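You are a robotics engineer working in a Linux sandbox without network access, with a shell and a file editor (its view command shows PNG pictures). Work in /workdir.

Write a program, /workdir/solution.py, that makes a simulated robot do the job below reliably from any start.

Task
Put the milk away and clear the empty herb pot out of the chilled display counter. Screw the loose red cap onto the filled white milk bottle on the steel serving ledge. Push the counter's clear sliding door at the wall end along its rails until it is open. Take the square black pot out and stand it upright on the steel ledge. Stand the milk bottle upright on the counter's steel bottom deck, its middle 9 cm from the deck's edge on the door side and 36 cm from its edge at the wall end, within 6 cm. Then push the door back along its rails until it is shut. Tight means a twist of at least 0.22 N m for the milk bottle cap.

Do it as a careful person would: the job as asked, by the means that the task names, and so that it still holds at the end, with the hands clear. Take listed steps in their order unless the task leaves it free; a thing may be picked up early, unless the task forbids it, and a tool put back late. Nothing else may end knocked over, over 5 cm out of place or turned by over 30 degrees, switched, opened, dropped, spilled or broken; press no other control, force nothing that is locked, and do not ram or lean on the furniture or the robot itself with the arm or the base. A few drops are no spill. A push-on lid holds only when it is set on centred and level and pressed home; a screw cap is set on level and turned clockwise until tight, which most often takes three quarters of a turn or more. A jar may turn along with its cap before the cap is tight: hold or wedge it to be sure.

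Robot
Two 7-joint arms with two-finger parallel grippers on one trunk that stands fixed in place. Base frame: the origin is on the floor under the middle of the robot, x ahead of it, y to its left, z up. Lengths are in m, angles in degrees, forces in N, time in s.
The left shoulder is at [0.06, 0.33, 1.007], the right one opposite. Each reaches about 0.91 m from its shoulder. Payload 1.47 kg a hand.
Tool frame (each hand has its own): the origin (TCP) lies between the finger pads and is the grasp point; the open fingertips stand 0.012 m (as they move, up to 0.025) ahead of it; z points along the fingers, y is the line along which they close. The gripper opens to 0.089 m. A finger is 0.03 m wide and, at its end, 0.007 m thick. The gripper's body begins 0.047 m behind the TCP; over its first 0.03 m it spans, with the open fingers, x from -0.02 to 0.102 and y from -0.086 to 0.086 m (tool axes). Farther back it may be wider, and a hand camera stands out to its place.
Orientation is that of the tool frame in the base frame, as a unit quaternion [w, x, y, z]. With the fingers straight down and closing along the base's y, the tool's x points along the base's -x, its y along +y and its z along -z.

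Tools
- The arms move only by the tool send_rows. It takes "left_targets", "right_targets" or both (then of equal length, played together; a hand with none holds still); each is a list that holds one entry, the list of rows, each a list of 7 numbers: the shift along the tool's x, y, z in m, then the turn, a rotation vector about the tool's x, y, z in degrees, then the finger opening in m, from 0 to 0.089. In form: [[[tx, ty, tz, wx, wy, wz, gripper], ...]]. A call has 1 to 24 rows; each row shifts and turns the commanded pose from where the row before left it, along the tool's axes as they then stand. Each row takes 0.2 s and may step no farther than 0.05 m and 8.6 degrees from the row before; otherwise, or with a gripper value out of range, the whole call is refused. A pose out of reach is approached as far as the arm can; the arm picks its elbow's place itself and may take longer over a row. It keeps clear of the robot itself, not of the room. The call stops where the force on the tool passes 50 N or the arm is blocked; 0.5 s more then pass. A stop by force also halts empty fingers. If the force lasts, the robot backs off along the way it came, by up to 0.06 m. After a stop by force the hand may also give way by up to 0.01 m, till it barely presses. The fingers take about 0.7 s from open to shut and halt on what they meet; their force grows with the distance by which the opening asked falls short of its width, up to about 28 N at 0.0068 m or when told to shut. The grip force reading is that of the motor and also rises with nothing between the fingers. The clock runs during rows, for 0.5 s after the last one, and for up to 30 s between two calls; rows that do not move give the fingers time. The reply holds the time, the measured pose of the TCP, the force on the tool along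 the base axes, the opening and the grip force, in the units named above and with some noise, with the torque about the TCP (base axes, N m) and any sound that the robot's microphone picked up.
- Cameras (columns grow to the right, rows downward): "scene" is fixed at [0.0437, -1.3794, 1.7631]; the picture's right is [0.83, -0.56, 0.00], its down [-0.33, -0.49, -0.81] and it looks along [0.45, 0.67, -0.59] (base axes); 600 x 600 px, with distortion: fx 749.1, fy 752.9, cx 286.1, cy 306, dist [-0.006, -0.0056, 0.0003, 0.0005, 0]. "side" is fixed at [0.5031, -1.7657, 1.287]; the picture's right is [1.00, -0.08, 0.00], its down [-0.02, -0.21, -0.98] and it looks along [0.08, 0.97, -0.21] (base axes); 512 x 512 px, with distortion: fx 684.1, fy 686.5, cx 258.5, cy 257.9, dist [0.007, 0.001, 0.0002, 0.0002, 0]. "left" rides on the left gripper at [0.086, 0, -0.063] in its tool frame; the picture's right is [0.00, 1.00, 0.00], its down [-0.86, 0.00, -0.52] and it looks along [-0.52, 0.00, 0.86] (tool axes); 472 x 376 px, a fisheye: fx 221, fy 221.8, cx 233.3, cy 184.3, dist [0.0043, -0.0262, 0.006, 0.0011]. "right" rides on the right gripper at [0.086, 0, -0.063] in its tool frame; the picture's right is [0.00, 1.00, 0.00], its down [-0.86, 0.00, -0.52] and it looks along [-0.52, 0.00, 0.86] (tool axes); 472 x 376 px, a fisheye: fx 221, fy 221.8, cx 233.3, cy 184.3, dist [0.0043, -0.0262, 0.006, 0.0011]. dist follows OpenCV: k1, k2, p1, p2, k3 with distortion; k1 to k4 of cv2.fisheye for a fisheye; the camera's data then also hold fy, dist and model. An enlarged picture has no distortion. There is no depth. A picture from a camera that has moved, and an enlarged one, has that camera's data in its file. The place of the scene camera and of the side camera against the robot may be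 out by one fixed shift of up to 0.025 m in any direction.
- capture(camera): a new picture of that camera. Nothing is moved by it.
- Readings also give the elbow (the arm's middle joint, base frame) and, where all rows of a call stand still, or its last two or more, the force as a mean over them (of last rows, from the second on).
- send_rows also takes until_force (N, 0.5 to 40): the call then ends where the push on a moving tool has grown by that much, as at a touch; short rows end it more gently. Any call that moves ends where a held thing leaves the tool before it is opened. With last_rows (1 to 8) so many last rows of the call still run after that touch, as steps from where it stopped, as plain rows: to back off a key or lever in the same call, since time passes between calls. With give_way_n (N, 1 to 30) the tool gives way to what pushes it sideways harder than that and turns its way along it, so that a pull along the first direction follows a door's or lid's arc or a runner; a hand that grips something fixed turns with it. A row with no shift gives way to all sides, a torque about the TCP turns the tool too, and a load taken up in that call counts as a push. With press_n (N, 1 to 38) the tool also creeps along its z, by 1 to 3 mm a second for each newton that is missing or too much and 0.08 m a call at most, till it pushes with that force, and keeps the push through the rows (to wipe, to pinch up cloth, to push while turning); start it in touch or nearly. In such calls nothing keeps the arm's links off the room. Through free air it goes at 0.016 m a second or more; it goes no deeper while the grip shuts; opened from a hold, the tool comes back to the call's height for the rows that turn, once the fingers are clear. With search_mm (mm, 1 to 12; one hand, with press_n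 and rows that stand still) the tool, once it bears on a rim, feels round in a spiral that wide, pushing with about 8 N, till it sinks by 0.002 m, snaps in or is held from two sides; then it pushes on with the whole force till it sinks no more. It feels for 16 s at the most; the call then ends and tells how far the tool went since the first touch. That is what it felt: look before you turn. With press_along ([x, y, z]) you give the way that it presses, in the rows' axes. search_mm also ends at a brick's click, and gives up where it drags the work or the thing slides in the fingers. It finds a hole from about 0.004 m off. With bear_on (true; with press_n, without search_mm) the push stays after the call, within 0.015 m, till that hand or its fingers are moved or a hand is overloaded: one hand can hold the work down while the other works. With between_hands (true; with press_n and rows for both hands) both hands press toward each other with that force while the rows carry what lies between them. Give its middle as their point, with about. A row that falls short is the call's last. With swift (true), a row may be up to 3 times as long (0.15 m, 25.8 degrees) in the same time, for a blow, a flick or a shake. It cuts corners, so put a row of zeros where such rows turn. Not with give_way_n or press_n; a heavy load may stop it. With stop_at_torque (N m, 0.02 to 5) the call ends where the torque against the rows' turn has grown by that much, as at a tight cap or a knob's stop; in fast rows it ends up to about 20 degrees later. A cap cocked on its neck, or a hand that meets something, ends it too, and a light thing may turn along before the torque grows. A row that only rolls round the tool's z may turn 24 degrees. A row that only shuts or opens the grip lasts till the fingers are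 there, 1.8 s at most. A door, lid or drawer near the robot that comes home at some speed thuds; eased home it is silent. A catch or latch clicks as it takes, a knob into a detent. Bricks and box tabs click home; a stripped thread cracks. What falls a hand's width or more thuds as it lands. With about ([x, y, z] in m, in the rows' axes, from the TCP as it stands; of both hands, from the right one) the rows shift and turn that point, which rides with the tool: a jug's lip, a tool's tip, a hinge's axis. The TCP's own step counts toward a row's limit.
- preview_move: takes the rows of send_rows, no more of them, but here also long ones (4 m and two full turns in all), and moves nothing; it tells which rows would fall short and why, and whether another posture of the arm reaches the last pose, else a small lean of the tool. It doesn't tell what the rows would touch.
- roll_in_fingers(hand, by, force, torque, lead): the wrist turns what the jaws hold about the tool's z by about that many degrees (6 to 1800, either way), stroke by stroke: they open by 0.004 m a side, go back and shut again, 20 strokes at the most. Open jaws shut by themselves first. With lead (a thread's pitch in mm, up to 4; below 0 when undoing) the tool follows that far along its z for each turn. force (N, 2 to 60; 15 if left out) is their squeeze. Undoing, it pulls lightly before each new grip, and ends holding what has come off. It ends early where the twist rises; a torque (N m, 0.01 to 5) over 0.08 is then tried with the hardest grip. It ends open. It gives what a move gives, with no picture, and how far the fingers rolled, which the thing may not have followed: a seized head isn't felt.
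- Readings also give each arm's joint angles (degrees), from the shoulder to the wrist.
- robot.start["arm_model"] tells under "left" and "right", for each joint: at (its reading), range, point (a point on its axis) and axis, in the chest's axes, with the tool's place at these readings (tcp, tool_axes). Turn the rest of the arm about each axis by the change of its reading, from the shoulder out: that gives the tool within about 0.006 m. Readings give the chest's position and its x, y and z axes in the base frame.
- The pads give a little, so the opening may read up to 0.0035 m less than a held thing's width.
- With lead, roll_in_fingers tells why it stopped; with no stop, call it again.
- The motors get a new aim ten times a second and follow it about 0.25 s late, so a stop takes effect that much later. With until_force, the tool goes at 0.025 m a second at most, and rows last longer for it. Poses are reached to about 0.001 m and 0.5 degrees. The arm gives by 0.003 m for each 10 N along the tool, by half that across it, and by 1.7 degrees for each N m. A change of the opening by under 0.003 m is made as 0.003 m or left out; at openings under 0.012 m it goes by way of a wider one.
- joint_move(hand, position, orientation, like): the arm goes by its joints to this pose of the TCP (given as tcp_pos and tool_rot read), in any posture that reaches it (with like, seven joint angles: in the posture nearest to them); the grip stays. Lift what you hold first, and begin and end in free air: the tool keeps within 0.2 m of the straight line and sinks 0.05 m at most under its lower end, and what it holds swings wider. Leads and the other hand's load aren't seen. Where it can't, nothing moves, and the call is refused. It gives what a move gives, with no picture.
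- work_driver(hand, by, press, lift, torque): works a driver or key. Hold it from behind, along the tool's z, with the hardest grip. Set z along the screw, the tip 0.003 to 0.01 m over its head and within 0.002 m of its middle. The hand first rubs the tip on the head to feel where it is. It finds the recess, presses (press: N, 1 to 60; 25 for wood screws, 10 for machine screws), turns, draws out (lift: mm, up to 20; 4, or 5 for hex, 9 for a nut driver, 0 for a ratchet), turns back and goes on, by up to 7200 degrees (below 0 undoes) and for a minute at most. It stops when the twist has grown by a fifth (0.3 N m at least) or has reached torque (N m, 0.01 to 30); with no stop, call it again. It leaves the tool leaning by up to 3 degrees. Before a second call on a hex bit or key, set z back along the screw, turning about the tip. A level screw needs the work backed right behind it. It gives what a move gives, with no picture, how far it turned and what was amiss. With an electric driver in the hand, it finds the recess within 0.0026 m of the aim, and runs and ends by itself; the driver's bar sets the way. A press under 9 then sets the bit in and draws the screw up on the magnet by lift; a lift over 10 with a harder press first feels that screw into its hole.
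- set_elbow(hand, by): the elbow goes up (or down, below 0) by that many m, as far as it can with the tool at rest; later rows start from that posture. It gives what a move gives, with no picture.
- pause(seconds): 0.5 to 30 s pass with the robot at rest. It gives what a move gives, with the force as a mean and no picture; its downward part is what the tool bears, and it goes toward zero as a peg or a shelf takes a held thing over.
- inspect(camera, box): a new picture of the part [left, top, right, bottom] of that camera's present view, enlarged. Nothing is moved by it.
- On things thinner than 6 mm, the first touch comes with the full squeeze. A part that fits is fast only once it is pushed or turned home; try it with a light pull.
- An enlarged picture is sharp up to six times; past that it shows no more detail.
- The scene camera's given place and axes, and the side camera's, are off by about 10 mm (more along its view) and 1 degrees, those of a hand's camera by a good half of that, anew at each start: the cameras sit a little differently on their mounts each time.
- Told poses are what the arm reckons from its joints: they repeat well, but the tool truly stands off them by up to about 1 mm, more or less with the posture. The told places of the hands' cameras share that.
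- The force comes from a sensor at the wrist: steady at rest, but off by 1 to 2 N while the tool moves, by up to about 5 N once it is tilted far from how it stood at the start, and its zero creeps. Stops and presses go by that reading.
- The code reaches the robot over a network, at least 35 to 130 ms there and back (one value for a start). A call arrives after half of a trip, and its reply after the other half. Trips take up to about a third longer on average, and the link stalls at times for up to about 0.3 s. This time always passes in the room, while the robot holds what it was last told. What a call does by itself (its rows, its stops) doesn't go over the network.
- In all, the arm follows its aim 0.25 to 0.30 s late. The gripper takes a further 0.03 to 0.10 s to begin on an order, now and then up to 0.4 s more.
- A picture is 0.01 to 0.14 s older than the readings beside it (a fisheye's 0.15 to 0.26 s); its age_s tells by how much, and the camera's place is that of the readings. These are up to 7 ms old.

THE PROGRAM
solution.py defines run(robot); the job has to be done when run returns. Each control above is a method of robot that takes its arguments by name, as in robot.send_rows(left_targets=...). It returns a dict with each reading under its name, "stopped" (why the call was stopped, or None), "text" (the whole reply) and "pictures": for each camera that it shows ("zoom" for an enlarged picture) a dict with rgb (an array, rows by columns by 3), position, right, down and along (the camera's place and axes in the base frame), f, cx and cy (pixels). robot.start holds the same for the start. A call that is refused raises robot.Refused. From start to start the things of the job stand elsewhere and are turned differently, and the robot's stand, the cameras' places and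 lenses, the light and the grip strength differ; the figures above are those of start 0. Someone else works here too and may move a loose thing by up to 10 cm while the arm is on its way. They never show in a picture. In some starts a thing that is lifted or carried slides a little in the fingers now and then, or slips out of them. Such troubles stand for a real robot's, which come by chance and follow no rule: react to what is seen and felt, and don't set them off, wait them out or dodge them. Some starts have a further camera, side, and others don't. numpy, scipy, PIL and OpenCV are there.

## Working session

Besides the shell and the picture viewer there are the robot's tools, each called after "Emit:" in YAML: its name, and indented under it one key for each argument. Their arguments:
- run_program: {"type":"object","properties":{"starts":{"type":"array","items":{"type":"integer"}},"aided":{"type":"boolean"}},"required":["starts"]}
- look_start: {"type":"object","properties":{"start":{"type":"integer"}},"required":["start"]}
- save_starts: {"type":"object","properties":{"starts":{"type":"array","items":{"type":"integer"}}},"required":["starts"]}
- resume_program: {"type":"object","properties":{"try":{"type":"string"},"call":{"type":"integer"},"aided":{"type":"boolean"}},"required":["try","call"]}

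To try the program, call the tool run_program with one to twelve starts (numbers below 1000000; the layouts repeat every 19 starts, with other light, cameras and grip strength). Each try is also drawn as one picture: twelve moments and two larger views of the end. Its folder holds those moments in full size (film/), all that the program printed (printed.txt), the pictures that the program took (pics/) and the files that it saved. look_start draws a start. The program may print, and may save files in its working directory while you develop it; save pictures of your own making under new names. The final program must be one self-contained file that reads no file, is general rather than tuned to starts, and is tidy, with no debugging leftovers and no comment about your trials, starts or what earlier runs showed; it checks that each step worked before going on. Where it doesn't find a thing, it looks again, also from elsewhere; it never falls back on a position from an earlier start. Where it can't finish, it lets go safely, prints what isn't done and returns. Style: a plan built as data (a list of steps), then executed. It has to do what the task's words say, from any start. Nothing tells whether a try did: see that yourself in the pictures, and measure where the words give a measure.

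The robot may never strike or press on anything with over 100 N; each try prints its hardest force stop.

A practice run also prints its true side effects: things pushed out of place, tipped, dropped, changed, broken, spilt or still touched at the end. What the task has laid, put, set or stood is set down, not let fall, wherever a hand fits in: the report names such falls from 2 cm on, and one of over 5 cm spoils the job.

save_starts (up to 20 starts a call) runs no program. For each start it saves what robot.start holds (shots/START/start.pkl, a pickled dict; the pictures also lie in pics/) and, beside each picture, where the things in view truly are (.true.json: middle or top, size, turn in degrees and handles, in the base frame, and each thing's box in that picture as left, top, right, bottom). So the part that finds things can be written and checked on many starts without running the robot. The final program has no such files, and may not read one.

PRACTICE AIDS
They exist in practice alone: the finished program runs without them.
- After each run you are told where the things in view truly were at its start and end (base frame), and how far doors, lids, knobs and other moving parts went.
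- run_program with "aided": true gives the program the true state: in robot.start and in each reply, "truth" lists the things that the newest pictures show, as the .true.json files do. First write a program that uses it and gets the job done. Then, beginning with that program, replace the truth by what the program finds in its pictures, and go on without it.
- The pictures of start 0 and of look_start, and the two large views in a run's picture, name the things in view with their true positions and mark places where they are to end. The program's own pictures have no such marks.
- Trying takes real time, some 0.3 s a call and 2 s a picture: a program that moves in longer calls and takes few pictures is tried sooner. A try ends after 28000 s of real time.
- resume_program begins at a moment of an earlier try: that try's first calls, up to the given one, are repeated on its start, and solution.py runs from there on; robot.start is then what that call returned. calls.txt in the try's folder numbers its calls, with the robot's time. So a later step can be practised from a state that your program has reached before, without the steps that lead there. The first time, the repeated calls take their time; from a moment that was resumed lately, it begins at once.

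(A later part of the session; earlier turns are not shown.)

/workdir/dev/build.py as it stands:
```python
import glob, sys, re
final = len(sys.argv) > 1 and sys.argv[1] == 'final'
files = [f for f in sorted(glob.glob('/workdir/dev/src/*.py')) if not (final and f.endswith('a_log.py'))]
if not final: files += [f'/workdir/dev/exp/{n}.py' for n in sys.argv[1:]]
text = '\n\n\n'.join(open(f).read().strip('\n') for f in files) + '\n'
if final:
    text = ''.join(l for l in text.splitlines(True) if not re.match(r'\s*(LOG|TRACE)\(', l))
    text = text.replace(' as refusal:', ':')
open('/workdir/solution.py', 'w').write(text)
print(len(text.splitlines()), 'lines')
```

```bash
cd /workdir; cp solution.py dev/solution_dev_021.py; python dev/build.py final; wc solution.py; python -m py_compile solution.py && echo ok; python -m pyflakes solution.py 2>&1 | head; awk 'length>120' solution.py | wc -l; sed -n 1,520p solution.py
```

```text
1898 lines
 1898 10904 91710 solution.py
ok
python3.13: No module named pyflakes
1
"""Cap the milk, take the herb pot out of the display counter and put the milk in.

The job is the list PLAN at the end of this file. Everything is located with the
two hand cameras, and every arm motion is first tried on a model of the arms and
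the counter. Lengths are in metres; named angles are in degrees.
"""
import copy
import itertools
import math
from collections import namedtuple

import cv2
import numpy as np
from scipy.ndimage import grey_closing, map_coordinates, maximum_filter
from scipy.optimize import least_squares, minimize
from scipy.sparse.csgraph import dijkstra
from scipy.spatial.transform import Rotation

HANDS = ("left", "right")
OTHER = {"left": "right", "right": "left"}
UP = np.array([0.0, 0.0, 1.0])
WIDE_OPEN = 0.089

# The counter's build, in its own frame: the origin lies on the floor under the
# ledge's front corner at the wall end, x runs into the counter, y toward the wall.
LEDGE_TOP, LEDGE_DEPTH, LEDGE_LENGTH, LEDGE_MIDDLE = 0.71, 0.14, 1.27, 0.065
RAIL_TOP, RAIL_BACK = 0.728, 0.17
DECK_TOP, DECK_FRONT, DECK_END = 0.68, 0.22, -0.045
SHELF_EDGES = ((0.320, 0.931), (0.396, 1.070))
DOOR_SLANT, DOOR_TRAVEL = 26.6, 0.54
DOOR_OUT = np.array([-math.cos(math.radians(DOOR_SLANT)), 0.0, math.sin(math.radians(DOOR_SLANT))])
DOOR_UP = np.array([DOOR_OUT[2], 0.0, -DOOR_OUT[0]])
DOOR_MIDDLE, DOOR_HALF_WIDTH = np.array([0.284, -0.322, 0.964]), 0.32
HANDLE_SHUT, HANDLE_THICKNESS = np.array([0.236, -0.055, 0.941]), 0.011
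MILK_GOAL = np.array([DECK_FRONT + 0.09, DECK_END - 0.36])

# The loose things; heights count from a thing's foot.
CAP_RADIUS, CAP_HEIGHT = 0.021, 0.016
BOTTLE_RADIUS, BOTTLE_HEIGHT = 0.039, 0.23
COLLAR_RADIUS, COLLAR_HEIGHT = 0.021, 0.2147
SEATED_CAP_FOOT, TIGHT_CAP_FOOT = 0.2217, 0.218
POT_HEIGHT, POT_HALF_TOP, POT_HALF_FOOT, POT_WALL, POT_CORNER = 0.15, 0.034, 0.0295, 0.0032, 0.015


class Trouble(Exception):
    """A step cannot be finished."""


# --------------------------------------------------------------------------- geometry

Pose = namedtuple("Pose", "p R")


def unit(v):
    return np.asarray(v, float) / np.linalg.norm(v, axis=-1, keepdims=True)


def turn(vector):
    return Rotation.from_rotvec(vector).as_matrix()


def turn_vector(R):
    return Rotation.from_matrix(R).as_rotvec()


def heading_of(direction):
    return math.degrees(math.atan2(direction[1], direction[0]))


def wrapped(angle, period=360):
    return (angle + period / 2) % period - period / 2


def spin(angle):
    return turn(math.radians(angle) * UP)


def aim(heading, pitch, camera_up=True):
    """Tool axes for fingers that point along a heading, dip by pitch and close level."""
    a, b = math.radians(heading), math.radians(pitch)
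    z = np.array([math.cos(a) * math.cos(b), math.sin(a) * math.cos(b), -math.sin(b)])
    y = np.array([math.sin(a), -math.cos(a), 0.0]) * (1 if camera_up else -1)
    return np.column_stack([np.cross(y, z), y, z])


def shifted(pose, by):
    return Pose(pose.p + by, pose.R)


def backed(pose, distance):
    return Pose(pose.p - distance * pose.R[:, 2], pose.R)


def steps(low, high, step):
    return np.arange(low, high + step / 2, step)


def at_height(point, z):
    return np.array([point[0], point[1], z])


def between(a, b, shares):
    """Poses at these shares of the way from a to b."""
    swing = turn_vector(a.R.T @ b.R)
    return [Pose(a.p + share * (b.p - a.p), a.R @ turn(share * swing)) for share in shares]


def apart(a, b):
    """Distance and angle between two poses."""
    return np.linalg.norm(b.p - a.p), math.degrees(np.linalg.norm(turn_vector(a.R.T @ b.R)))


class Frame:
    """An upright frame: where it stands on the floor and how it is turned."""

    def __init__(self, x, y, yaw):
        self.origin, self.yaw, self.R = np.array([x, y, 0.0]), float(yaw), spin(yaw)

    def to_base(self, local):
        return np.asarray(local, float) @ self.R.T + self.origin

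    def to_local(self, points):
        return (np.asarray(points, float) - self.origin) @ self.R


# --------------------------------------------------------------------------- pictures

def values_at(image, pixels):
    return map_coordinates(image, [pixels[..., 1], pixels[..., 0]], order=1, mode="nearest")


class View:
    """A picture with the camera that took it."""

    def __init__(self, picture, hand=None):
        self.rgb, self.hand = np.asarray(picture["rgb"]), hand
        self.told = Pose(np.asarray(picture["position"], float),
                         np.column_stack([picture[k] for k in ("right", "down", "along")]))
        self.p, self.R = self.told
        self.focal = np.array([picture["f"], picture.get("fy", picture["f"])])
        self.centre = np.array([picture["cx"], picture["cy"]])
        self.fisheye = picture.get("model") == "fisheye"
        self.dist = picture["dist"] if self.fisheye else None
        self.size = np.array(self.rgb.shape[1::-1])

    def mounted(self, mount):
        """This view with its camera shifted and turned on its mount."""
        view = copy.copy(self)
        view.p, view.R = self.told.p + self.told.R @ mount[:3], self.told.R @ turn(mount[3:])
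        return view

    def _bend(self, angle):
        k, a2 = self.dist, angle * angle
        return 1 + a2 * (k[0] + a2 * (k[1] + a2 * (k[2] + a2 * k[3])))

    def project(self, points):
        q = (np.asarray(points, float) - self.p) @ self.R
        side = np.hypot(q[..., 0], q[..., 1]) + 1e-9
        angle = np.minimum(np.arctan2(side, q[..., 2]), 1.5)
        radius = angle * self._bend(angle) if self.fisheye else np.tan(angle)
        return q[..., :2] * (radius / side)[..., None] * self.focal + self.centre

    def scale(self, point):
        """The size of a pixel at the point."""
        return np.linalg.norm(point - self.p) / self.focal[0]

    def shows(self, pixels):
        """Which pixels lie in the picture and are not hidden by the open gripper."""
        inside = np.all((pixels > 2) & (pixels < self.size - 3), -1)
        if not self.fisheye:
            return inside
        u, v = np.moveaxis((pixels - self.centre) / self.focal, -1, 0)
        fingers = (v > 0.12) & (np.abs(u) > 0.36) & (np.abs(u) < 0.55 + 0.8 * v)
        return inside & (np.hypot(u, v) < 1.03) & (v < 0.56) & ~fingers

    def sample(self, image, points):
        """An image's values where the points fall, and whether they show."""
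        pixels = self.project(points)
        return values_at(image, pixels), self.shows(pixels)

    def colours(self, blur=0.7):
        return np.moveaxis(cv2.GaussianBlur(self.rgb.astype(np.float32), (0, 0), blur), -1, 0)

    def brightness(self, blur=0.7):
        return np.log(self.colours(blur).mean(0) + 12)

    def redness(self, blur=0.7):
        r, g, b = self.colours(blur)
        return (r - np.maximum(g, b)) / (r + np.maximum(g, b) + 20)

    def greenness(self, blur=0.7):
        r, g, b = self.colours(blur)
        return (g - r) / (g + r + 20)


# --------------------------------------------------------------------------- finding things

def counter_score(views, images, poses, gap):
    """How well the ledge's bright outline and the shelves' green edges fit each pose."""
    along = np.linspace(-LEDGE_LENGTH + 0.02, -0.02, 60)
    across = np.linspace(0.015, LEDGE_DEPTH - 0.025, 12)
    rise = np.array([0.6, 0.0, 0.8]) * (gap + 0.004)

    def line(x, y, z):
        return np.stack(np.broadcast_arrays(x, y, z), -1)

    edges = [(line(0.0, along, LEDGE_TOP), np.array([gap, 0, 0]), 1.0),
             (line(across, 0.0, LEDGE_TOP), np.array([0, -gap, 0]), 0.5),
             (line(across, -LEDGE_LENGTH, LEDGE_TOP), np.array([0, gap, 0]), 0.2)]
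    angle = np.radians(poses[:, 2:3])
    cos, sin = np.cos(angle), np.sin(angle)

    def look(view, image, local):
        x, y, z = local.T
        return view.sample(image, line(poses[:, :1] + cos * x - sin * y,
                                       poses[:, 1:2] + sin * x + cos * y, z))

    score = np.zeros(len(poses))
    for view, (bright, green) in zip(views, images):
        for points, inward, weight in edges:
            (a, seen), (b, also) = (look(view, bright, points + s * inward) for s in (1, -1))
            score += weight * np.mean(np.tanh((a - b) / 0.5) * (seen & also), 1)
        for x, z in SHELF_EDGES:
            (a, seen), (b, _), (c, _) = (look(view, green, line(x, along, z) + s * rise)
                                         for s in (0, 1, -1))
            score += 1.5 * np.mean(np.tanh((a - (b + c) / 2) / 0.15) * seen, 1)
    return score / len(views)


def refine_counter(views, frame, gaps):
    """The best counter pose near the given one, and its score."""
    pose = np.array([*frame.origin[:2], frame.yaw])
    for gap in gaps:
        images = [(v.brightness(gap * 130), v.greenness(gap * 130)) for v in views]
        simplex = pose + np.vstack([np.zeros(3), np.diag([gap, gap, gap * 80])])
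        best = minimize(lambda x: -counter_score(views, images, x[None], gap)[0], pose,
                        method="Nelder-Mead",
                        options={"initial_simplex": simplex, "xatol": 2e-3, "fatol": 1e-4})
        pose = best.x
    return Frame(*pose), -best.fun


def find_counter(views):
    """Search all places and turns in front of the robot for the counter."""
    gap = 0.016
    images = [(v.brightness(2.0), v.greenness(2.0)) for v in views]
    middle = np.mean([v.p for v in views], 0)

    def poses(yaw, distance, slide):
        yaw, distance, slide = (a.ravel() for a in np.meshgrid(yaw, distance, slide))
        cos, sin = np.cos(np.radians(yaw)), np.sin(np.radians(yaw))
        return np.column_stack([middle[0] + cos * distance - sin * slide,
                                middle[1] + sin * distance + cos * slide, yaw])

    yaws, distances = np.arange(-90, 91, 2.0), np.arange(-0.15, 0.6, 0.01)
    rough = counter_score(views, images, poses(yaws, distances, LEDGE_LENGTH / 2), gap)
    rough = rough.reshape(len(distances), len(yaws))
    peaks = np.argwhere(rough == maximum_filter(rough, 7))
    found = []
    for i, j in sorted(peaks, key=lambda k: -rough[k[0], k[1]])[:3]:
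        row = poses(yaws[j], distances[i], np.arange(-0.2, 1.4, 0.006))
        best = row[np.argmax(counter_score(views, images, row, gap))]
        found.append(refine_counter(views, Frame(*best), [0.012]))
    return max(found, key=lambda f: f[1])


def hoops(levels, squareness=2):
    """Vertices of level circles, or of rounded squares, given as (height, half width)."""
    angle = np.radians(np.arange(0, 360, 7.5))
    ring = np.column_stack([np.cos(angle), np.sin(angle)])
    ring /= np.linalg.norm(ring, squareness, axis=1, keepdims=True)
    return np.vstack([np.column_stack([ring * half, np.full(len(ring), height)]) for height, half in levels])


def red_tone(view, blur):
    return view.redness(blur) / 0.25


def white_tone(view, blur):
    return view.brightness(blur) / 0.6


def black_tone(view, blur):
    return -white_tone(view, blur)


# A mark says that a tone is stronger at one (radius, height) of a standing thing than at
# another, at these angles round its axis; 0 is the side away from the camera.
Mark = namedtuple("Mark", "tone angles stronger weaker")
NEAR, FAR, SIDES = (120, 150, 180, 210, 240), (-60, -30, 0, 30, 60), (-90, 90)

# A part stands out by its tone; count is the number of places at which its outline is tried.
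Part = namedtuple("Part", "tone vertices count")

# The first part is the one that a standing thing is measured by; share: how much of it has to show.
Kind = namedtuple("Kind", "name height share parts marks")

COLLAR = [(COLLAR_HEIGHT - 0.0006, COLLAR_RADIUS), (COLLAR_HEIGHT + 0.0006, COLLAR_RADIUS)]
CAP_LEVELS = [(0.0, CAP_RADIUS), (CAP_HEIGHT - 0.001, CAP_RADIUS), (CAP_HEIGHT, CAP_RADIUS - 0.001)]
SCREWED_CAP_LEVELS = [(height + TIGHT_CAP_FOOT, radius) for height, radius in CAP_LEVELS]
BOTTLE_BODY = Part(white_tone, hoops([(height, BOTTLE_RADIUS) for height in (0.0, 0.06, 0.11, 0.16)]
                                     + [(0.174, 0.035), (0.188, 0.027), (0.205, 0.019)]), 70)

CAP = Kind("cap", CAP_HEIGHT, 0.48, [Part(red_tone, hoops(CAP_LEVELS), 48)],
           [Mark(red_tone, NEAR, (0.016, 0.008), (0.030, 0.0)),
            Mark(red_tone, FAR, (0.014, 0.016), (0.030, 0.016)),
            Mark(red_tone, SIDES, (0.016, 0.012), (0.028, 0.012))])
OPEN_BOTTLE = Kind("bottle", BOTTLE_HEIGHT, 0.33, [Part(red_tone, hoops(COLLAR), 30), BOTTLE_BODY],
                   [Mark(red_tone, NEAR, (0.020, 0.215), (0.024, 0.205)),
                    Mark(red_tone, NEAR, (0.020, 0.215), (0.016, 0.228)),
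                    Mark(white_tone, NEAR, (0.029, 0.185), (0.004, 0.230))])
CAPPED_BOTTLE = Kind("bottle", BOTTLE_HEIGHT, 0.45, [Part(red_tone, hoops(COLLAR + SCREWED_CAP_LEVELS), 40), BOTTLE_BODY],
                     [Mark(red_tone, NEAR, (0.018, 0.224), (0.026, 0.2)),
                      Mark(red_tone, FAR, (0.014, 0.229), (0.028, 0.24)),
                      Mark(red_tone, SIDES, (0.016, 0.226), (0.028, 0.226)),
                      Mark(white_tone, NEAR, (0.029, 0.185), (0.016, 0.226))])
POT = Kind("pot", POT_HEIGHT, 0.5,
           [Part(black_tone, hoops([(0.0, POT_HALF_FOOT), (POT_HEIGHT, POT_HALF_TOP)], 5), 60),
            Part(black_tone, hoops([(POT_HEIGHT, POT_HALF_TOP - POT_WALL)], 5), 36)],
           [Mark(black_tone, (side,), (0.024, height), (0.048, height)) for side in SIDES for height in (0.03, 0.12)]
           + [Mark(black_tone, (160, 180, 200), (0.022, 0.005), (0.048, 0.0)),
              Mark(black_tone, (-20, 0, 20), (0.02, 0.145), (0.05, 0.155))])


class Thing(namedtuple("Thing", "kind foot R")):
    """A thing as last seen: the middle of its foot, and its axes."""

    def points(self, vertices=None):
        return (self.kind.parts[0].vertices if vertices is None else vertices) @ self.R.T + self.foot

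    def turned(self, R, pivot):
        return Thing(self.kind, pivot + R @ (self.foot - pivot), R @ self.R)

    def shifted(self, by):
        return self._replace(foot=self.foot + by)

    @property
    def axis(self):
        return self.R[:, 2]

    @property
    def yaw(self):
        return heading_of(self.R[:, 0])

    @property
    def tilt(self):
        return math.degrees(math.acos(np.clip(self.axis[2], -1, 1)))

    @property
    def lies(self):
        return 45 < self.tilt < 135

    @property
    def middle(self):
        return self.foot + self.axis * self.kind.height / 2

    @property
    def place(self):
        """The point under its middle, as low as its lowest part."""
        return at_height(self.middle, min(self.points(part.vertices)[:, 2].min() for part in self.kind.parts))


def resting(kind, place, R=np.eye(3)):
    thing = Thing(kind, np.zeros(3), R)
    return thing.shifted(place - thing.place)


def lying(heading):
    """The axes of a thing that lies with its top toward the heading."""
    return spin(heading) @ turn([0.0, math.pi / 2, 0.0])


def alike(a, b):
    """Whether two sightings of a thing agree in place, in lean and, for the standing pot, in turn."""
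    turned = abs(wrapped(a.yaw - b.yaw, 90)) if a.kind is POT and not a.lies else 0.0
    return np.linalg.norm(a.middle - b.middle) < 0.012 and turned < 12 and a.axis @ b.axis > math.cos(math.radians(22))


def gripped(thing, tool):
    """The thing as the closing fingers leave it: midway between them, and squared up with them."""
    closing = tool.R[:, 1]
    askew = wrapped(heading_of(closing) - (heading_of(thing.axis) if thing.lies else thing.yaw), 90)
    if abs(askew) < 25:
        thing = thing.turned(spin(askew), thing.middle)
    return thing.shifted(closing * ((tool.p - thing.middle) @ closing))


def peaks(score, size):
    return [tuple(index) for index in np.argwhere((score == maximum_filter(score, size)) & (score > 0.25))]


def spot(view, kind, places):
    """The places, of a grid, where the marks of the standing thing show well: (score, thing)."""
    images = {tone: tone(view, 0.7) for tone in {mark.tone for mark in kind.marks}}
    away = np.arctan2(places[..., 1] - view.p[1], places[..., 0] - view.p[0])
    contrasts = []
    for mark in kind.marks:
        angle = away[..., None] + np.radians(mark.angles)
        outward = np.stack([np.cos(angle), np.sin(angle), 0 * angle], -1)
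        (strong, seen), (weak, also) = (view.sample(images[mark.tone], places[:, :, None] + r * outward + h * UP)
                                        for r, h in (mark.stronger, mark.weaker))
        contrasts.append((np.tanh(strong - weak) * (seen & also)).mean(-1))
    score = cv2.GaussianBlur(np.min(contrasts, 0) + 0.5 * np.mean(contrasts, 0), (0, 0), 0.7)
    return [(score[index], resting(kind, places[index])) for index in peaks(score, 15)]


def spot_lying(view, kind, places):
    """The places, of a grid, where the sides and ends of the lying thing show well: (score, thing)."""
    places, headings = places[::2, ::2], range(0, 360, 12)
    parts = [(part.tone(view, 0.7), part.vertices[:, 0].max(), part.vertices[:, 2].min(), part.vertices[:, 2].max())
             for part in kind.parts if np.ptp(part.vertices[:, 2])]
    scores = []
    for heading in headings:
        thing = resting(kind, np.zeros(3), lying(heading))
        aside = unit(np.cross(thing.axis, places + thing.middle - view.p))
        contrasts = []
        for image, radius, low, high in parts:
            sides = [(low + share * (high - low), side * 0.7 * radius * aside, side * (radius + 0.01) * aside)
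                     for share in (0.2, 0.7) for side in (1, -1)]
            ends = [(end, -side * 0.005 * thing.axis, side * (0.6 * radius + 0.004) * thing.axis)
                    for end, side in ((low, -1), (high, 1))]
            for height, *offsets in sides + ends:
                (strong, seen), (weak, also) = (view.sample(image, places + thing.foot + height * thing.axis + offset)
                                                for offset in offsets)
                contrasts.append(np.tanh(strong - weak) * (seen & also))
        scores.append(np.mean(contrasts, 0) + 0.3 * np.min(contrasts, 0))
    score, best = np.max(scores, 0), np.argmax(scores, 0)
    return [(score[index], resting(kind, places[index], lying(headings[best[index]]))) for index in peaks(score, 9)]


Edges = namedtuple("Edges", "pixels normals scale")
OUTLINE_POINTS = 90
SHAPE_SHOWS = 0.5


def outline(view, points, count):
    """Places evenly spaced round the outline of the points, and the ways out of it in the picture."""
    pixels = view.project(points)
    hull = cv2.convexHull(pixels.astype(np.float32), returnPoints=False)[:, 0]
    following = np.roll(hull, -1)
    sides = pixels[following] - pixels[hull]
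    lengths = np.linalg.norm(sides, axis=1)
    ends = np.cumsum(lengths)
    walk = (np.arange(count) + 0.5) * ends[-1] / count
    k = np.searchsorted(ends, walk)
    share = ((ends[k] - walk) / lengths[k])[:, None]
    normals = unit(sides[k] @ [[0, -1], [1, 0]])
    normals *= np.sign(np.sum(normals * (pixels[hull[k]] - pixels.mean(0)), 1))[:, None]
    return share * points[hull[k]] + (1 - share) * points[following[k]], normals


def trace(view, image, points, reach):
    """Edges in the picture that lie within reach of the outline of these points."""
    scale = view.scale(points.mean(0))
    places, normals = outline(view, points, OUTLINE_POINTS)
    base, span = view.project(places), max(reach / scale, 3) + 2
    across = steps(-span, span, 0.25)
    values = values_at(image, base[:, None] + across[:, None] * normals[:, None])
    drop = values[:, :-16] - values[:, 16:]
    best = np.argmax(drop * (1 - 0.3 * np.abs(across[8:-8]) / span), 1)
    rows = np.arange(OUTLINE_POINTS)
    slope = np.maximum(-np.diff(values[rows[:, None], best[:, None] + np.arange(17)]), 0) + 1e-9
    offset = across[best] + slope @ (np.arange(16) * 0.25 + 0.125) / slope.sum(1)
    pixels = base + offset[:, None] * normals
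    keep = (drop[rows, best] > 0.3) & view.shows(pixels)
    return Edges(pixels[keep], normals[keep], scale)


def misfit(view, points, edges):
    """How far, in millimetres, each edge lies outside the outline of these points."""
    support = (view.project(points) @ edges.normals.T).max(0)
    return (np.sum(edges.pixels * edges.normals, 1) - support) * edges.scale * 1000


def softened(errors, scale):
    """The errors, with those far beyond the scale counting for little."""
    return np.sign(errors) * scale * np.sqrt(np.log1p((errors / scale) ** 2))


def measure_red(view, guess, reach):
    """Fit a cap or collar to its red outline; gives the thing, its edges and the share that fits."""
    image, points, x = red_tone(view, 1.0), guess.points(), np.zeros(3)
    if guess.kind is CAPPED_BOTTLE:
        gap = 1 + 2 * int(0.004 / view.scale(points.mean(0)))
        image = grey_closing(image, (gap, gap))
    doubt = np.array([reach, reach, 0.002])
    for span in (reach, reach / 2, reach / 4, 0.003, 0.002):
        edges = trace(view, image, points + x, span)
        if len(edges.pixels) < 12:
            return guess, edges, 0.0
        x = least_squares(lambda y: np.append(softened(misfit(view, points + y, edges), span * 200), 1.5 * y / doubt),
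                          x, x_scale=0.01, max_nfev=15).x
    good = np.abs(misfit(view, points + x, edges)) < max(0.8, 1500 * edges.scale)
    shown = view.shows(view.project(outline(view, points + x, OUTLINE_POINTS)[0])).sum()
    return (guess.shifted(x), Edges(edges.pixels[good], edges.normals[good], edges.scale),
            good.sum() / max(shown, 0.7 * OUTLINE_POINTS))


def tones(view, kind):
    return [part.tone(view, 1.0) for part in kind.parts]


def shape_scores(view, images, thing, shifts=np.zeros((1, 3)), gap=0.0012):
    """For each shift of the thing, how well the outlines of its parts show."""
    contrasts = []
    for part, image in zip(thing.kind.parts, images):
        points = thing.points(part.vertices)
        if np.ptp(part.vertices[:, 2]) or (view.p - points[0]) @ thing.axis > 0:
            places, normals = outline(view, points, part.count)
            pixels = view.project(places + shifts[:, None])
            step = normals * max(1.0, gap / view.scale(points.mean(0)))
            contrast = values_at(image, pixels - step) - values_at(image, pixels + step)
            contrasts.append(np.tanh(contrast / 0.4) * view.shows(pixels))
    return np.hstack(contrasts).mean(1)


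def measure_resting(view, guess, reach):
    """Fit the standing pot, or a thing that lies on its side, to its outlines; gives it and its score."""
    def moved(x, y, angle):
        return guess.turned(spin(angle), guess.middle).shifted([x / 1000, y / 1000, 0.0])
```

```bash
cd /workdir; sed -n 520,1100p solution.py
```

```text
        return guess.turned(spin(angle), guess.middle).shifted([x / 1000, y / 1000, 0.0])

    images, span = tones(view, guess.kind), steps(-reach, reach, 0.002)
    shifts = np.array([(x, y, 0.0) for x in span for y in span])
    angles = steps(-18, 18, 6) if guess.tilt > 45 and guess.kind is not CAP else steps(-42, 42, 6)
    scores = np.array([shape_scores(view, images, moved(0, 0, angle), shifts, 0.0024) for angle in angles])
    best_angle, best_shift = np.unravel_index(scores.argmax(), scores.shape)
    start = np.append(shifts[best_shift, :2] * 1000, angles[best_angle])
    simplex = start + np.vstack([np.zeros(3), np.diag([1.5, 1.5, 3.0])])
    found = minimize(lambda x: -shape_scores(view, images, moved(*x))[0], start, method="Nelder-Mead",
                     options={"initial_simplex": simplex, "xatol": 0.2, "fatol": 2e-3})
    return moved(*found.x), -found.fun


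def top_marks(view, thing):
    """Pairs of points, in its own frame, across the level and the upright edges that a held thing's top shows."""
    camera = (view.p - thing.foot) @ thing.R
    if thing.kind is not POT:
        toward = unit(camera * [1, 1, 0])
        aside, z = np.meshgrid(steps(-0.03, 0.03, 0.001), TIGHT_CAP_FOOT + steps(-0.018, 0.018, 0.001))
        bulge = np.sqrt(np.maximum(CAP_RADIUS ** 2 - aside ** 2, 0))
        surface = np.stack([aside, bulge, z], -1) @ [np.cross(UP, toward), toward, UP]
    elif camera[2] > POT_HEIGHT + 0.02:
        x, y = np.meshgrid(*[steps(-0.038, 0.038, 0.001)] * 2)
        surface = np.stack([x, y, 0 * x + POT_HEIGHT], -1)
    else:
        return []
    image, marks = thing.kind.parts[0].tone(view, 1.5), []
    for grid in (surface, surface.swapaxes(0, 1)):
        pairs = np.array([[grid[2:], grid[:-2]], [grid[:-2], grid[2:]]])
        (strong, weak), seen = view.sample(image, thing.points(pairs))
        contrast = (strong - weak) * seen.all(0)
        marks.append(pairs[:, (contrast > 0.3) & (contrast == maximum_filter(contrast, (1, 3, 1)))])
    return [pairs for pairs in marks if pairs.shape[1] > 12]


def slid(view, before, marks, tool):
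    """Follow the marks of a held thing; gives where it hangs if it has slid in the fingers, else None."""
    def scores(pairs):
        (strong, weak), seen = view.sample(image, before.points(pairs)[:, None] + shifts[:, None])
        return (np.tanh((strong - weak) / 0.4) * seen.all(0)).mean(1)

    image, along = before.kind.parts[0].tone(view, 1.5), unit(np.cross(UP, tool.R[:, 1]))
    ahead, drop = (grid.ravel() for grid in np.meshgrid(steps(-0.03, 0.03, 0.0015), steps(-0.009, 0.045, 0.001)))
    shifts = np.outer(ahead, along) - np.outer(drop, UP)
    table = np.mean([scores(pairs) for pairs in marks], 0) - 3 * np.abs(ahead)
    unmoved = table[(np.abs(ahead) < 0.007) & (np.abs(drop) < 0.0055)].max()
    if table.max() > max(0.25, unmoved + 0.06):
        return before.shifted(shifts[table.argmax()])
    return before.shifted(-0.015 * UP) if unmoved < 0.22 else None


def right_way_round(view, cap):
    """The cap, turned end over end if the end that faces the camera is not what it should be."""
    shows_top = (view.p - cap.middle) @ cap.axis > 0
    image = np.log(view.colours()[0] + 12)
    rim, inside = ([view.sample(image, cap.points(hoops([(CAP_HEIGHT * shows_top, radius)])))[0] for radius in radii]
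                   for radii in (steps(0.019, 0.0205, 0.0005), steps(0.015, 0.018, 0.0005)))
    hollowness = np.median(np.max(rim, 0) - np.min(inside, 0))
    return cap.turned(turn(math.pi * cap.R[:, 1]), cap.middle) if (hollowness > 0.2) == shows_top else cap


def calibrate(sightings, mounts):
    """The cameras' mounts that make the sightings (view, thing, edges) agree, and the things as last seen."""
    places, numbered, latest = [], [], {}
    for view, thing, edges in sightings:
        name = thing.kind.name
        if name not in latest or np.linalg.norm(places[latest[name]].foot - thing.foot) > 0.035:
            latest[name] = len(places)
            places.append(thing)
        numbered.append((view, latest[name], edges))
    likely = np.tile(np.repeat([0.006, 0.012], 3), 2)

    def placed(x, number):
        return places[number].shifted([*x[12 + 2 * number:14 + 2 * number], 0.0])

    def errors(x):
        return [misfit(view.mounted(x[:6] if view.hand == "left" else x[6:12]), placed(x, number).points(), edges)
                for view, number, edges in numbered]

    def residuals(x):
        return np.concatenate([e / math.sqrt(len(e) / 4) for e in errors(x)] + [0.4 * x[:12] / likely])

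    x = np.concatenate([mounts["left"], mounts["right"], np.zeros(2 * len(places))])
    while all(sum(view.hand == hand for view, _, _ in numbered) >= 3 for hand in HANDS):
        x = least_squares(residuals, x, x_scale=0.01).x
        spread = [np.sqrt(np.mean(e * e)) for e in errors(x)]
        if max(spread) < 1.2:
            return {"left": x[:6], "right": x[6:12]}, {name: placed(x, number) for name, number in latest.items()}
        del numbered[np.argmax(spread)]
    raise Trouble("the pictures of the cap and the bottle do not agree")


# --------------------------------------------------------------------------- arms

class Arm:
    """One arm's kinematics, for many postures (rows of joint angles in radians) at once."""

    USEFUL = np.radians([[-160, -95, -160, 34, -168, -88, -168], [160, 95, 160, 163, 168, 122, 168]])

    def __init__(self, model, chest):
        self.rest = np.radians(model["at"])
        limits = np.radians(model["range"]).T
        self.low, self.high = np.maximum(limits[0], self.USEFUL[0]), np.minimum(limits[1], self.USEFUL[1])
        self.points = np.array(model["point"]) @ chest.R.T + chest.p
        self.axes = unit(np.array(model["axis"]) @ chest.R.T)
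        self.cross = np.cross(np.eye(3), self.axes[:, None])
        self.tool = Pose(chest.R @ model["tcp"] + chest.p,
                         chest.R @ Rotation.from_matrix(np.array(model["tool_axes"]).T).as_matrix())
        self.shoulder = self.points[0]

    def forward(self, postures):
        """Tool poses, and the joints' points and axes."""
        count = len(postures)
        R, t = np.tile(np.eye(3), (count, 1, 1)), np.zeros((count, 3))
        points, axes = np.empty((2, count, 7, 3))
        for i, K in enumerate(self.cross):
            points[:, i], axes[:, i] = R @ self.points[i] + t, R @ self.axes[i]
            angle = (postures[:, i] - self.rest[i])[:, None, None]
            R = R @ (np.eye(3) + np.sin(angle) * K + (1 - np.cos(angle)) * (K @ K))
            t = points[:, i] - R @ self.points[i]
        return Pose(R @ self.tool.p + t, R @ self.tool.R), points, axes

    def solve(self, targets, postures, rounds=8, pull=0.0):
        """Postures near the given ones that reach the targets, and which of them do."""
        middle = (self.low + self.high) / 2
        for i in range(rounds + 1):
            tool, points, axes = self.forward(postures)
            error = np.hstack([targets.p - tool.p,
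                               0.3 * turn_vector(targets.R @ tool.R.transpose(0, 2, 1))])
            reached = np.linalg.norm(error, axis=1) < 1e-3
            if i == rounds or (reached.all() and not pull):
                return postures, reached
            J = np.concatenate([np.cross(axes, tool.p[:, None] - points), 0.3 * axes], 2).transpose(0, 2, 1)
            drift = pull * (i < rounds - 6) * ((middle - postures) / (self.high - middle)) ** 5
            error = error - (J @ drift[..., None])[..., 0]
            step = drift + (J.transpose(0, 2, 1) @ np.linalg.solve(
                J @ J.transpose(0, 2, 1) + 2e-4 * np.eye(6), error[..., None]))[..., 0]
            step /= np.maximum(1, np.abs(step).max(1, keepdims=True) / 0.4)
            postures = np.clip(postures + step, self.low, self.high)


# --------------------------------------------------------------------------- keeping clear

# A box with rounded edges; with two of its half sizes zero it is a rod.
Solid = namedtuple("Solid", "centre R half radius")


def block(x, y, z):
    low, high = np.array([x, y, z], float).T
    return Solid((low + high) / 2, np.eye(3), (high - low) / 2, 0.0)


def rod(a, b, radius):
    a, b = np.asarray(a, float), np.asarray(b, float)
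    axes = np.linalg.svd([b - a])[2].T
    return Solid((a + b) / 2, axes, np.array([np.linalg.norm(b - a) / 2, 0.0, 0.0]), radius)


def slanted(centre, half, radius=0.0):
    """A solid whose sizes count out of the door, along it and up it."""
    return Solid(centre, np.column_stack([DOOR_OUT, [0, 1, 0], DOOR_UP]), np.array(half), radius)


def gaps(points, solids):
    """Each point's distance from the nearest solid."""
    nearest = np.full(points.shape[:-1], np.inf)
    for centre, R, half, radius in solids:
        outside = np.maximum(np.abs((points - centre) @ R) - half, 0)
        nearest = np.minimum(nearest, np.sqrt(np.einsum("...i,...i", outside, outside)) - radius)
    return nearest


WHOLE_LENGTH = (-LEDGE_LENGTH, 0.0)
LEDGE = block((0.0, RAIL_BACK), WHOLE_LENGTH, (0.0, LEDGE_TOP))
RAIL = block((LEDGE_DEPTH, RAIL_BACK), WHOLE_LENGTH, (0.0, RAIL_TOP))
DECK = block((0.0, 1.0), WHOLE_LENGTH, (0.0, DECK_TOP))
FITTINGS = [
    block((0.32, 1.0), WHOLE_LENGTH, (0.926, 1.0)),                         # lower shelf and trays
    block((0.385, 1.0), WHOLE_LENGTH, (0.915, 1.25)),                       # lamp and upper shelf
    block((0.33, 1.0), (-LEDGE_LENGTH, 0.03), (1.19, 1.32)),                # glass top
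    block((0.55, 1.0), WHOLE_LENGTH, (0.0, 0.9)),                           # goods at the back
    rod((0.52, -0.115, 0.6), (0.52, -0.115, 0.75), 0.055),                  # steel tin
    rod((0.189, -0.023, 0.699), (0.522, -0.023, 1.2), 0.006),               # post
    slanted(DOOR_MIDDLE * [1, 0, 1] - 0.2 * DOOR_OUT, (0.22, 0.004, 0.3)),  # end pane
    slanted(DOOR_MIDDLE + 0.0156 * DOOR_OUT - [0, 0.627, 0], (0.003, DOOR_HALF_WIDTH, 0.3)),  # other door
    slanted(HANDLE_SHUT - [0, 1.16, 0], (0.02, 0.0, 0.05), 0.01),           # its handle
    block((-0.06, 1.0), (0.135, 0.7), (0.0, 0.78)),                         # side table
    block((-0.03, 1.0), (0.22, 0.7), (0.0, 1.1)),                           # what stands on it
    block((-2.0, 1.0), (0.58, 1.0), (0.0, 2.5)),                            # wall
]
PLATFORM = block((-0.4, 0.19), (-0.5, 0.5), (0.0, 0.745))


def thing_solids(thing):
    if thing.kind is POT:
        half = np.array([POT_HALF_TOP, POT_HALF_TOP, POT_HEIGHT / 2]) - POT_CORNER
        return [Solid(thing.middle, thing.R, half, POT_CORNER)]
    if thing.kind is CAP:
        return [rod(thing.middle - 0.008 * UP, thing.middle, CAP_RADIUS + 0.002)]
    return [rod(thing.foot + 0.02 * thing.axis, thing.foot + height * thing.axis, radius)
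            for height, radius in ((0.158, BOTTLE_RADIUS), (0.22, 0.023))]


def fingertips(opening):
    """How far the fingertips stand ahead of the TCP."""
    return math.sqrt(0.055 ** 2 - (opening / 2 - 0.009) ** 2) - 0.030


def hand_rods(opening):
    """The last link, the gripper and its camera as rods in the tool's axes."""
    y, tip = opening / 2, fingertips(opening)
    rods = [((0, 0, -0.16), (0, 0, -0.26), 0.048), ((0, -0.02, -0.12), (0, 0.02, -0.12), 0.039),
            ((0, -0.036, -0.077), (0, 0.036, -0.077), 0.027),
            ((-0.046, 0, -0.098), (-0.046, 0, -0.118), 0.021),
            ((0.04, 0, -0.13), (0.08, 0, -0.1), 0.013), ((0.094, -0.004, -0.09), (0.094, 0.004, -0.09), 0.022)]
    for side in (1, -1):
        knuckle = (0, side * (y + 0.027), tip - 0.066)
        rods += [((0, side * (y + 0.014), tip - 0.046), knuckle, 0.015),
                 (knuckle, (0, side * 0.055, -0.092), 0.016)]
        rods += [((x, side * (y + 0.0035), tip - 0.004), (x, side * (y + 0.008), tip - 0.036), 0.0055)
                 for x in (-0.011, 0.0, 0.011)]
    return rods


def arm_rods(points, axes):
    """The upper arm, elbow, forearm and wrist as rods, for each posture."""
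    forearm = axes[:, 4] * np.sum((points[:, 4] - points[:, 3]) * axes[:, 4], 1, keepdims=True)
    return [((points[:, 0] + points[:, 2]) / 2, points[:, 2], 0.085),
            (points[:, 3] - 0.04 * axes[:, 3], points[:, 3] + 0.04 * axes[:, 3], 0.08),
            (points[:, 4] - forearm, points[:, 4], 0.065),
            (points[:, 4] - 0.025 * axes[:, 5], points[:, 4] + 0.025 * axes[:, 5], 0.06)]


def beads(rods):
    """Centres and radii of balls that fill the rods."""
    centres, radii = [], []
    for a, b, radius in rods:
        a, b = np.asarray(a, float), np.asarray(b, float)
        for share in np.linspace(0, 1, 2 + int(np.linalg.norm(b - a, axis=-1).max() / (1.6 * radius))):
            centres.append(a + share * (b - a))
            radii.append(radius)
    return np.stack(centres, -2), np.array(radii)


def clearance(arm, postures, opening, solids, guided=False):
    """For each posture, how far the arm and its hand stay from the solids.

    In a guided move the hand, and most of all its fingers, keep their line better than
    the arm's links do, so their distances count for more.
    """
    tool, points, axes = arm.forward(postures)
    (hand, small), (links, large) = beads(hand_rods(opening)), beads(arm_rods(points, axes))
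    centres = np.concatenate([hand @ tool.R.transpose(0, 2, 1) + tool.p[:, None], links], 1)
    radii = np.concatenate([small, large])
    worth = np.select([radii < 0.01, radii < 0.05], [3.0, 1.6], 1.0) if guided else 1.0
    return ((gaps(centres, solids) - radii) * worth).min(1)


def arm_solids(arm, posture, opening, margin=0.0):
    tool, points, axes = arm.forward(posture[None])
    return ([rod(a[0], b[0], radius + margin) for a, b, radius in arm_rods(points, axes)]
            + [rod(tool.R[0] @ a + tool.p[0], tool.R[0] @ b + tool.p[0], radius + margin)
               for a, b, radius in hand_rods(opening) if radius > 0.01]
            + [rod(arm.shoulder - 0.1 * UP, arm.shoulder, 0.09)])


class Room:
    """Where the counter, its door and the loose things were last found."""

    def __init__(self, counter):
        self.counter, self.door, self.things, self.fallen = counter, 0.0, {}, set()

    def handle(self, door):
        return self.counter.to_base(HANDLE_SHUT - [0, door, 0])

    def on_ledge(self, thing):
        return self.counter.to_local(thing.middle)[0] < RAIL_BACK

    def under(self, thing):
        """The place on the ledge or the deck that lies under a thing."""
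        return at_height(thing.middle, LEDGE_TOP if self.on_ledge(thing) else DECK_TOP)

    def floors(self, kind):
        """Grids of the places where a thing of this kind may rest."""
        areas = [((-0.01, LEDGE_DEPTH + 0.01), (-LEDGE_LENGTH, 0.0), LEDGE_TOP)]
        if self.door > DOOR_TRAVEL / 2:
            areas.append(((RAIL_BACK + 0.02, 0.53), (-0.62, -0.02), DECK_TOP))
        if kind is CAP and "cap" in self.fallen:
            x, y, z = self.counter.to_local(self.things["bottle"].foot)
            areas.append(((x - 0.01, x + 0.01), (y - 0.01, y + 0.01), z + SEATED_CAP_FOOT))
< truncated lines 292-298 >
...45, 0), (-0.2, 0), (-0.75, 0), (-0.45, 60), (-0.45, -60), (-1.0, -30))]
        deck = [((0.33, y, DECK_TOP), heading) for y, heading in ((-0.27, 0), (-0.15, 25), (-0.4, -25))]
        places = ledge if self.door < DOOR_TRAVEL / 2 else deck + ledge if kind is POT else ledge + deck
        last = [(self.things[kind.name].place, heading) for heading in (0, 50, -50)] if kind.name in self.things else []
        return last[:1] + [(self.counter.to_base(place), heading) for place, heading in places] + last[1:]

    def solids(self, without=()):
        """All that stands in the room, but for the things and parts named."""
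        slide = np.array([0.0, self.door, 0.0])
        parts = {"ledge": [LEDGE], "rail": [RAIL], "deck": [DECK], "fittings": FITTINGS,
                 "door": [slanted(DOOR_MIDDLE - slide, (0.003, DOOR_HALF_WIDTH, 0.3))],
                 "handle": [slanted(HANDLE_SHUT - slide - 0.016 * DOOR_OUT, (0.016, 0.0, 0.05), 0.006)]}
        if "bottle" not in self.things:
            parts["bottle"] = [block((0.0, LEDGE_DEPTH), WHOLE_LENGTH, (0.0, LEDGE_TOP + BOTTLE_HEIGHT + 0.01))]
        found = [s._replace(centre=self.counter.to_base(s.centre), R=self.counter.R @ s.R)
                 for name, solids in parts.items() if name not in without for s in solids]
        return found + [s for name, thing in self.things.items() if name not in without
                        for s in thing_solids(thing)]


# --------------------------------------------------------------------------- planning motions

# keys: tool poses that are joined by straight lines. start: the posture at the first key, or
# None where the arm comes there through free air. note: what the caller wants back with it.
Route = namedtuple("Route", "hand keys opening cost start note", defaults=(0.0, None, None))
Choice = namedtuple("Choice", "route trail clearance cost")

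AMPLE, FREE_AIR, LEAST = 0.035, 0.022, 0.008
COMFORT = np.radians([45, 15, 45, 15, 15, 15, 15])
JOINT_WEIGHTS = np.array([1.0, 1.0, 0.8, 0.8, 0.5, 0.5, 0.2])
SEEDS = np.radians([[20, 20, 0, 100, 0, -20, 0], [60, 40, -50, 110, -40, -40, 30],
                    [-10, 40, 50, 110, 40, -40, -30], [60, -20, -30, 100, 0, 80, -140],
                    [60, -20, -30, 100, 0, 80, 140], [60, 40, -50, 110, 130, 50, -120]])


def rehearse(arm, posture, routes, solids):
    """Try routes of one opening and one number of keys on the model; gives those that work."""
    opening = routes[0].opening
    p = np.array([[key.p for key in route.keys] for route in routes])
    R = np.array([[key.R for key in route.keys] for route in routes])
    if routes[0].start is None:
        seeds = np.vstack([posture, SEEDS])
        which = np.repeat(np.arange(len(routes)), len(seeds))
        now, keep = arm.solve(Pose(p[which, 0], R[which, 0]), np.tile(seeds, (len(routes), 1)), 24, 0.15)
        least = clearance(arm, now, opening, solids)
        keep &= least >= FREE_AIR
    else:
        which, now = np.arange(len(routes)), np.array([route.start for route in routes])
        least, keep = np.full(len(routes), AMPLE), np.full(len(routes), True)
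    trail = now[:, None]
    for k in range(p.shape[1] - 1):
        shift, swing = p[:, k + 1] - p[:, k], turn_vector(R[:, k].transpose(0, 2, 1) @ R[:, k + 1])
        count = 1 + int(np.linalg.norm([shift / 0.03, swing / 0.2], axis=2).max())
        for share in np.arange(1, count + 1) / count:
            which, trail, least = which[keep], trail[keep], least[keep]
            if not len(which):
                return []
            now, reached = arm.solve(Pose(p[which, k] + share * shift[which],
                                          R[which, k] @ turn(share * swing[which])), trail[:, -1], 4)
            least = np.minimum(least, clearance(arm, now, opening, solids, guided=True))
            keep = reached & (least >= LEAST) & (np.abs(now - trail[:, -1]).max(1) < 0.45)
            trail = np.concatenate([trail, now[:, None]], 1)
    spare = (np.minimum(trail - arm.low, arm.high - trail) / COMFORT).min((1, 2))
    cost = (np.array([route.cost for route in routes])[which]
            + 4 * np.maximum(0, 1 - least / AMPLE) ** 2 + np.maximum(0, 1 - spare) ** 2)
    if routes[0].start is None:
        cost += 0.2 * np.linalg.norm((trail[:, 0] - posture) * JOINT_WEIGHTS, axis=1)
    return [Choice(routes[which[i]], trail[i], least[i], cost[i]) for i in np.flatnonzero(keep)]


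def way_through_air(arm, start, goal, opening, solids, margin):
    """Postures that lead from start to goal by straight moves of the joints, or None."""
    ends = clearance(arm, np.array([start, goal]), opening, solids)

    def free(a, b):
        stops = np.linspace(a, b, 3 + int(np.abs((b - a) * JOINT_WEIGHTS).sum() / 0.04))
        wanted = np.minimum.reduce([end - 0.004 + margin * np.linalg.norm((stops - posture) * JOINT_WEIGHTS, axis=1)
                                    for end, posture in zip(ends, (start, goal))])
        return np.all(clearance(arm, stops, opening, solids) >= np.minimum(wanted, margin))

    if free(start, goal):
        return [goal]
    random = np.random.default_rng(0)
    nodes = start + random.uniform(-0.1, 1.1, (600, 1)) * (goal - start)
    nodes += random.normal(size=nodes.shape) * random.uniform(0.1, 0.6, (600, 1))
    nodes = np.clip(nodes, arm.low + 0.1, arm.high - 0.1)
    nodes = np.vstack([start, goal, nodes[clearance(arm, nodes, opening, solids) > margin + 0.01][:80]])
    lengths = np.linalg.norm((nodes[:, None] - nodes) * JOINT_WEIGHTS, axis=2) + 0.1
    tried = set()
    for _ in range(500):
        before = dijkstra(lengths, indices=0, return_predecessors=True)[1]
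        if before[1] < 0:
            break
        path = [1]
        while path[0]:
            path.insert(0, before[path[0]])
        for a, b in zip(path, path[1:]):
            if (a, b) not in tried and not free(nodes[a], nodes[b]):
                lengths[a, b] = lengths[b, a] = 0
                break
            tried.add((a, b))
        else:
            return list(nodes[path[1:]])
    return None


# --------------------------------------------------------------------------- the robot

class Body:
    """The robot's controls and its latest readings."""

    def __init__(self, robot):
        self.robot, self.readings = robot, dict(robot.start)
        chest = Pose(np.array(robot.start["chest position"]), np.array(robot.start["chest axes"]).T)
        self.arms = {hand: Arm(robot.start["arm_model"][hand], chest) for hand in HANDS}
        self.openings = {hand: WIDE_OPEN for hand in HANDS}
        self.mounts = {hand: np.zeros(6) for hand in HANDS}
        self.first_views = {hand: View(robot.start["pictures"][hand], hand) for hand in HANDS}
        self.lenses = {}
        for hand, view in self.first_views.items():
            tool = self.pose(hand)
            self.lenses[hand] = Pose((view.p - tool.p) @ tool.R, tool.R.T @ view.R)

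    def call(self, control, **arguments):
        reply = getattr(self.robot, control)(**arguments)
        self.readings.update(reply)
        return reply

    def pose(self, hand):
        w, x, y, z = self.readings[hand + "_tool_rot"]
        return Pose(np.array(self.readings[hand + "_tcp_pos"]), Rotation.from_quat([x, y, z, w]).as_matrix())

    def posture(self, hand):
        return np.radians(self.readings[hand + "_joint angles"])

    def width(self, hand):
        return self.readings[hand + "_width"]

    def force(self, hand):
        return np.array(self.readings[hand + "_ft_force"])

    def torque(self, hand):
        return np.array(self.readings[hand + "_ft_torque"])

    def send(self, hand, moves, **options):
        """Play moves (shift and turn) as rows; gives why they were stopped, or None."""
        rows = [[*map(float, move), float(self.openings[hand])] for move in moves]
        for calls_left in range(math.ceil(len(rows) / 24), 0, -1):
            count = math.ceil(len(rows) / calls_left)
            stopped = self.call("send_rows", **{hand + "_targets": [rows[:count]]}, **options)["stopped"]
            if stopped:
                return stopped
            rows = rows[count:]
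        return None

    def follow(self, hand, poses, **options):
        poses = [self.pose(hand)] + poses
        return self.send(hand, [[*(b.p - a.p) @ a.R, *np.degrees(turn_vector(a.R.T @ b.R))]
                                for a, b in zip(poses, poses[1:])], **options)

    def glide(self, hand, keys, pace=0.035):
        """Move through the poses in straight lines, easing in and out at each."""
        for key in keys:
            distance, angle = apart(self.pose(hand), key)
            if distance < 0.0005 and angle < 0.3:
                continue
            count = 2 + int(math.pi / 2 * max(distance / pace, angle / 8))
            shares = (1 - np.cos(np.linspace(0, np.pi, count + 1)[1:])) / 2
            stopped = self.follow(hand, between(self.pose(hand), key, shares))
            if stopped:
                return stopped
        return None

    def creep(self, hand, key, force, pace=0.005):
        """Move slowly to the pose; gives whether a touch ended the move."""
        distance, angle = apart(self.pose(hand), key)
        count = 1 + int(max(distance / pace, angle / 3))
        return bool(self.follow(hand, between(self.pose(hand), key, np.arange(1, count + 1) / count),
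                                until_force=force))

    def grip(self, hand, opening):
        """Drive the fingers to an opening; gives the opening that they reach."""
        self.openings[hand] = opening
        self.send(hand, np.zeros((3, 6)))
        return self.width(hand)

    def hop(self, hand, posture):
        """Go by the joints to the posture; gives whether the arm came near it."""
        tool = self.arms[hand].forward(posture[None])[0]
        x, y, z, w = Rotation.from_matrix(tool.R[0]).as_quat().tolist()
        try:
            reply = self.call("joint_move", hand=hand, position=tool.p[0].tolist(), orientation=[w, x, y, z],
                              like=np.degrees(posture).tolist())
        except self.robot.Refused:
            return False
        if reply["stopped"]:
            raise Trouble(f"the {hand} arm met something on its way")
        return np.abs(self.posture(hand) - posture).max() < 0.5

    def picture(self, hand):
        return View(self.call("capture", camera=hand)["pictures"][hand], hand).mounted(self.mounts[hand])

    def view_at(self, hand, tool):
        """The hand's camera as it would stand with the tool at this pose."""
        lens, view = self.lenses[hand], copy.copy(self.first_views[hand])
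        view.told = Pose(tool.p + tool.R @ lens.p, tool.R @ lens.R)
        return view.mounted(self.mounts[hand])

    def zoom(self, hand, points):
        """An enlarged picture of the points, or None where the camera does not face them."""
        view = self.view_at(hand, self.pose(hand))
        pixels = view.project(points)
        if view.shows(pixels).mean() < 0.6:
            return None
        low, high = pixels.min(0), pixels.max(0)
        size = int(np.clip((high - low).max() * 1.2 + 36, 80, view.size.min()))
        left, top = np.clip((low + high - size) / 2, 0, view.size - size).astype(int).tolist()
        reply = self.call("inspect", camera=hand, box=[left, top, left + size, top + size])
        return View(reply["pictures"]["zoom"], hand).mounted(self.mounts[hand])


# --------------------------------------------------------------------------- grasps and paths

HOVER, UNDER_SHELF, OVER_RAIL = 0.01, 0.007, RAIL_TOP + 0.03
BEFORE_SHELF = SHELF_EDGES[0][0] - 0.045
CAP_GRIP, CAP_CARRIED = 0.0255, LEDGE_TOP + BOTTLE_HEIGHT + 0.07
GRIP_WIDTHS = {"cap": (0.036, 0.046), "bottle": (0.072, 0.081), "pot": (0.05, 0.085)}


def approaches(hands, grasp, opening, cost, near):
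    """Routes that come down from behind to a pose near the grasp and go in along the fingers."""
    before = backed(grasp, near)
    return [Route(hand, [shifted(backed(before, back), rise * UP), before, grasp], opening, cost + extra)
            for hand in hands for back, rise, extra in ((0.09, 0.05, 0.0), (0.03, 0.13, 0.2))]


def cap_grasps(cap, counter):
    return [route for heading in range(0, 360, 20) for route in approaches(
        HANDS, Pose(cap.foot + CAP_GRIP * UP, aim(counter.yaw + heading, 90)), 0.066, 0.0, 0.045)]


def bottle_grasps(bottle, counter, hands=HANDS, height=0.12):
    return [route for heading in range(-90, 91, 10) for pitch in (4, 10) for route in approaches(
        hands, Pose(bottle.foot + height * UP, aim(counter.yaw + heading, pitch)), WIDE_OPEN, 0.0, 0.075)]


def pot_grasps(pot, counter):
    """Grasps across two faces of the pot or, less gladly, askew or across two corners."""
    routes = []
    for face, askew in itertools.product(range(0, 360, 90), (0, -5, 5, -10, 10, -16, 16, 38, 45, 52)):
        heading = pot.yaw + face + askew
        for pitch, depth in ((2, 0.042), (3, 0.036), (4, 0.03), (12, 0.03), (22, 0.022), (35, 0.018),
                             (50, 0.016), (70, 0.02), (90, 0.024)):
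            if (askew == 0 if pitch > 60 else abs(wrapped(heading - counter.yaw)) < 95):
                grasp = Pose(pot.foot + (POT_HEIGHT - depth) * UP, aim(heading, pitch, pitch < 45))
                cost = min(abs(askew) / 14, 1.4) + min(pitch, 50) / 100 + 0.8 * (pitch > 45)
                routes += approaches(HANDS, grasp, WIDE_OPEN, cost, 0.07)
    return routes


def lying_grasps(thing):
    """Grasps on the lying pot or bottle from above, to stand it up, and on the pot's ends, to draw it out."""
    topward, height = heading_of(thing.axis), 0.1 if thing.kind is POT else 0.12
    holds = [(turn(math.radians(lean) * thing.axis) @ aim(topward + 180, 90 - dip, camera_up),
              height + max(dip, 0) / 2000, abs(dip) / 100 + abs(lean) / 30 + camera_up)
             for dip in (-20, -8, 4, 16, 30, 45, 60) for camera_up in (False, True)
             for lean in ((0, -15, 15) if thing.kind is POT else (0, -18, 18, -36, 36))]
    if thing.kind is POT:
        holds += [(aim(topward + end + askew, pitch), along, 1 + abs(askew) / 30)
                  for end, along in ((0, 0.026), (180, POT_HEIGHT - 0.026))
                  for askew in (0, -18, 18) for pitch in (25, 38, 50)]
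    return [route for R, along, cost in holds
            for route in approaches(HANDS, Pose(thing.foot + along * thing.axis, R), WIDE_OPEN, cost, 0.07)]


def tipped_cap_grasps(cap):
    """Grasps with which the cap, on its side or upside down, can be given a quarter turn."""
    footward = heading_of(-cap.axis)
    shallow = [(dip, -0.0115, 0.0065 + dip / 2800) for dip in (22, 32, 42)]
    if cap.lies:
        holds = ([(aim(footward, dip), 0.0, 0.018) for dip in (20, 30)]
                 + [(aim(footward, 90 - dip, False), *offsets) for dip, *offsets in shallow])
    else:
        holds = [(aim(heading, dip, dip < 45), *offsets) for heading in range(0, 360, 20)
```

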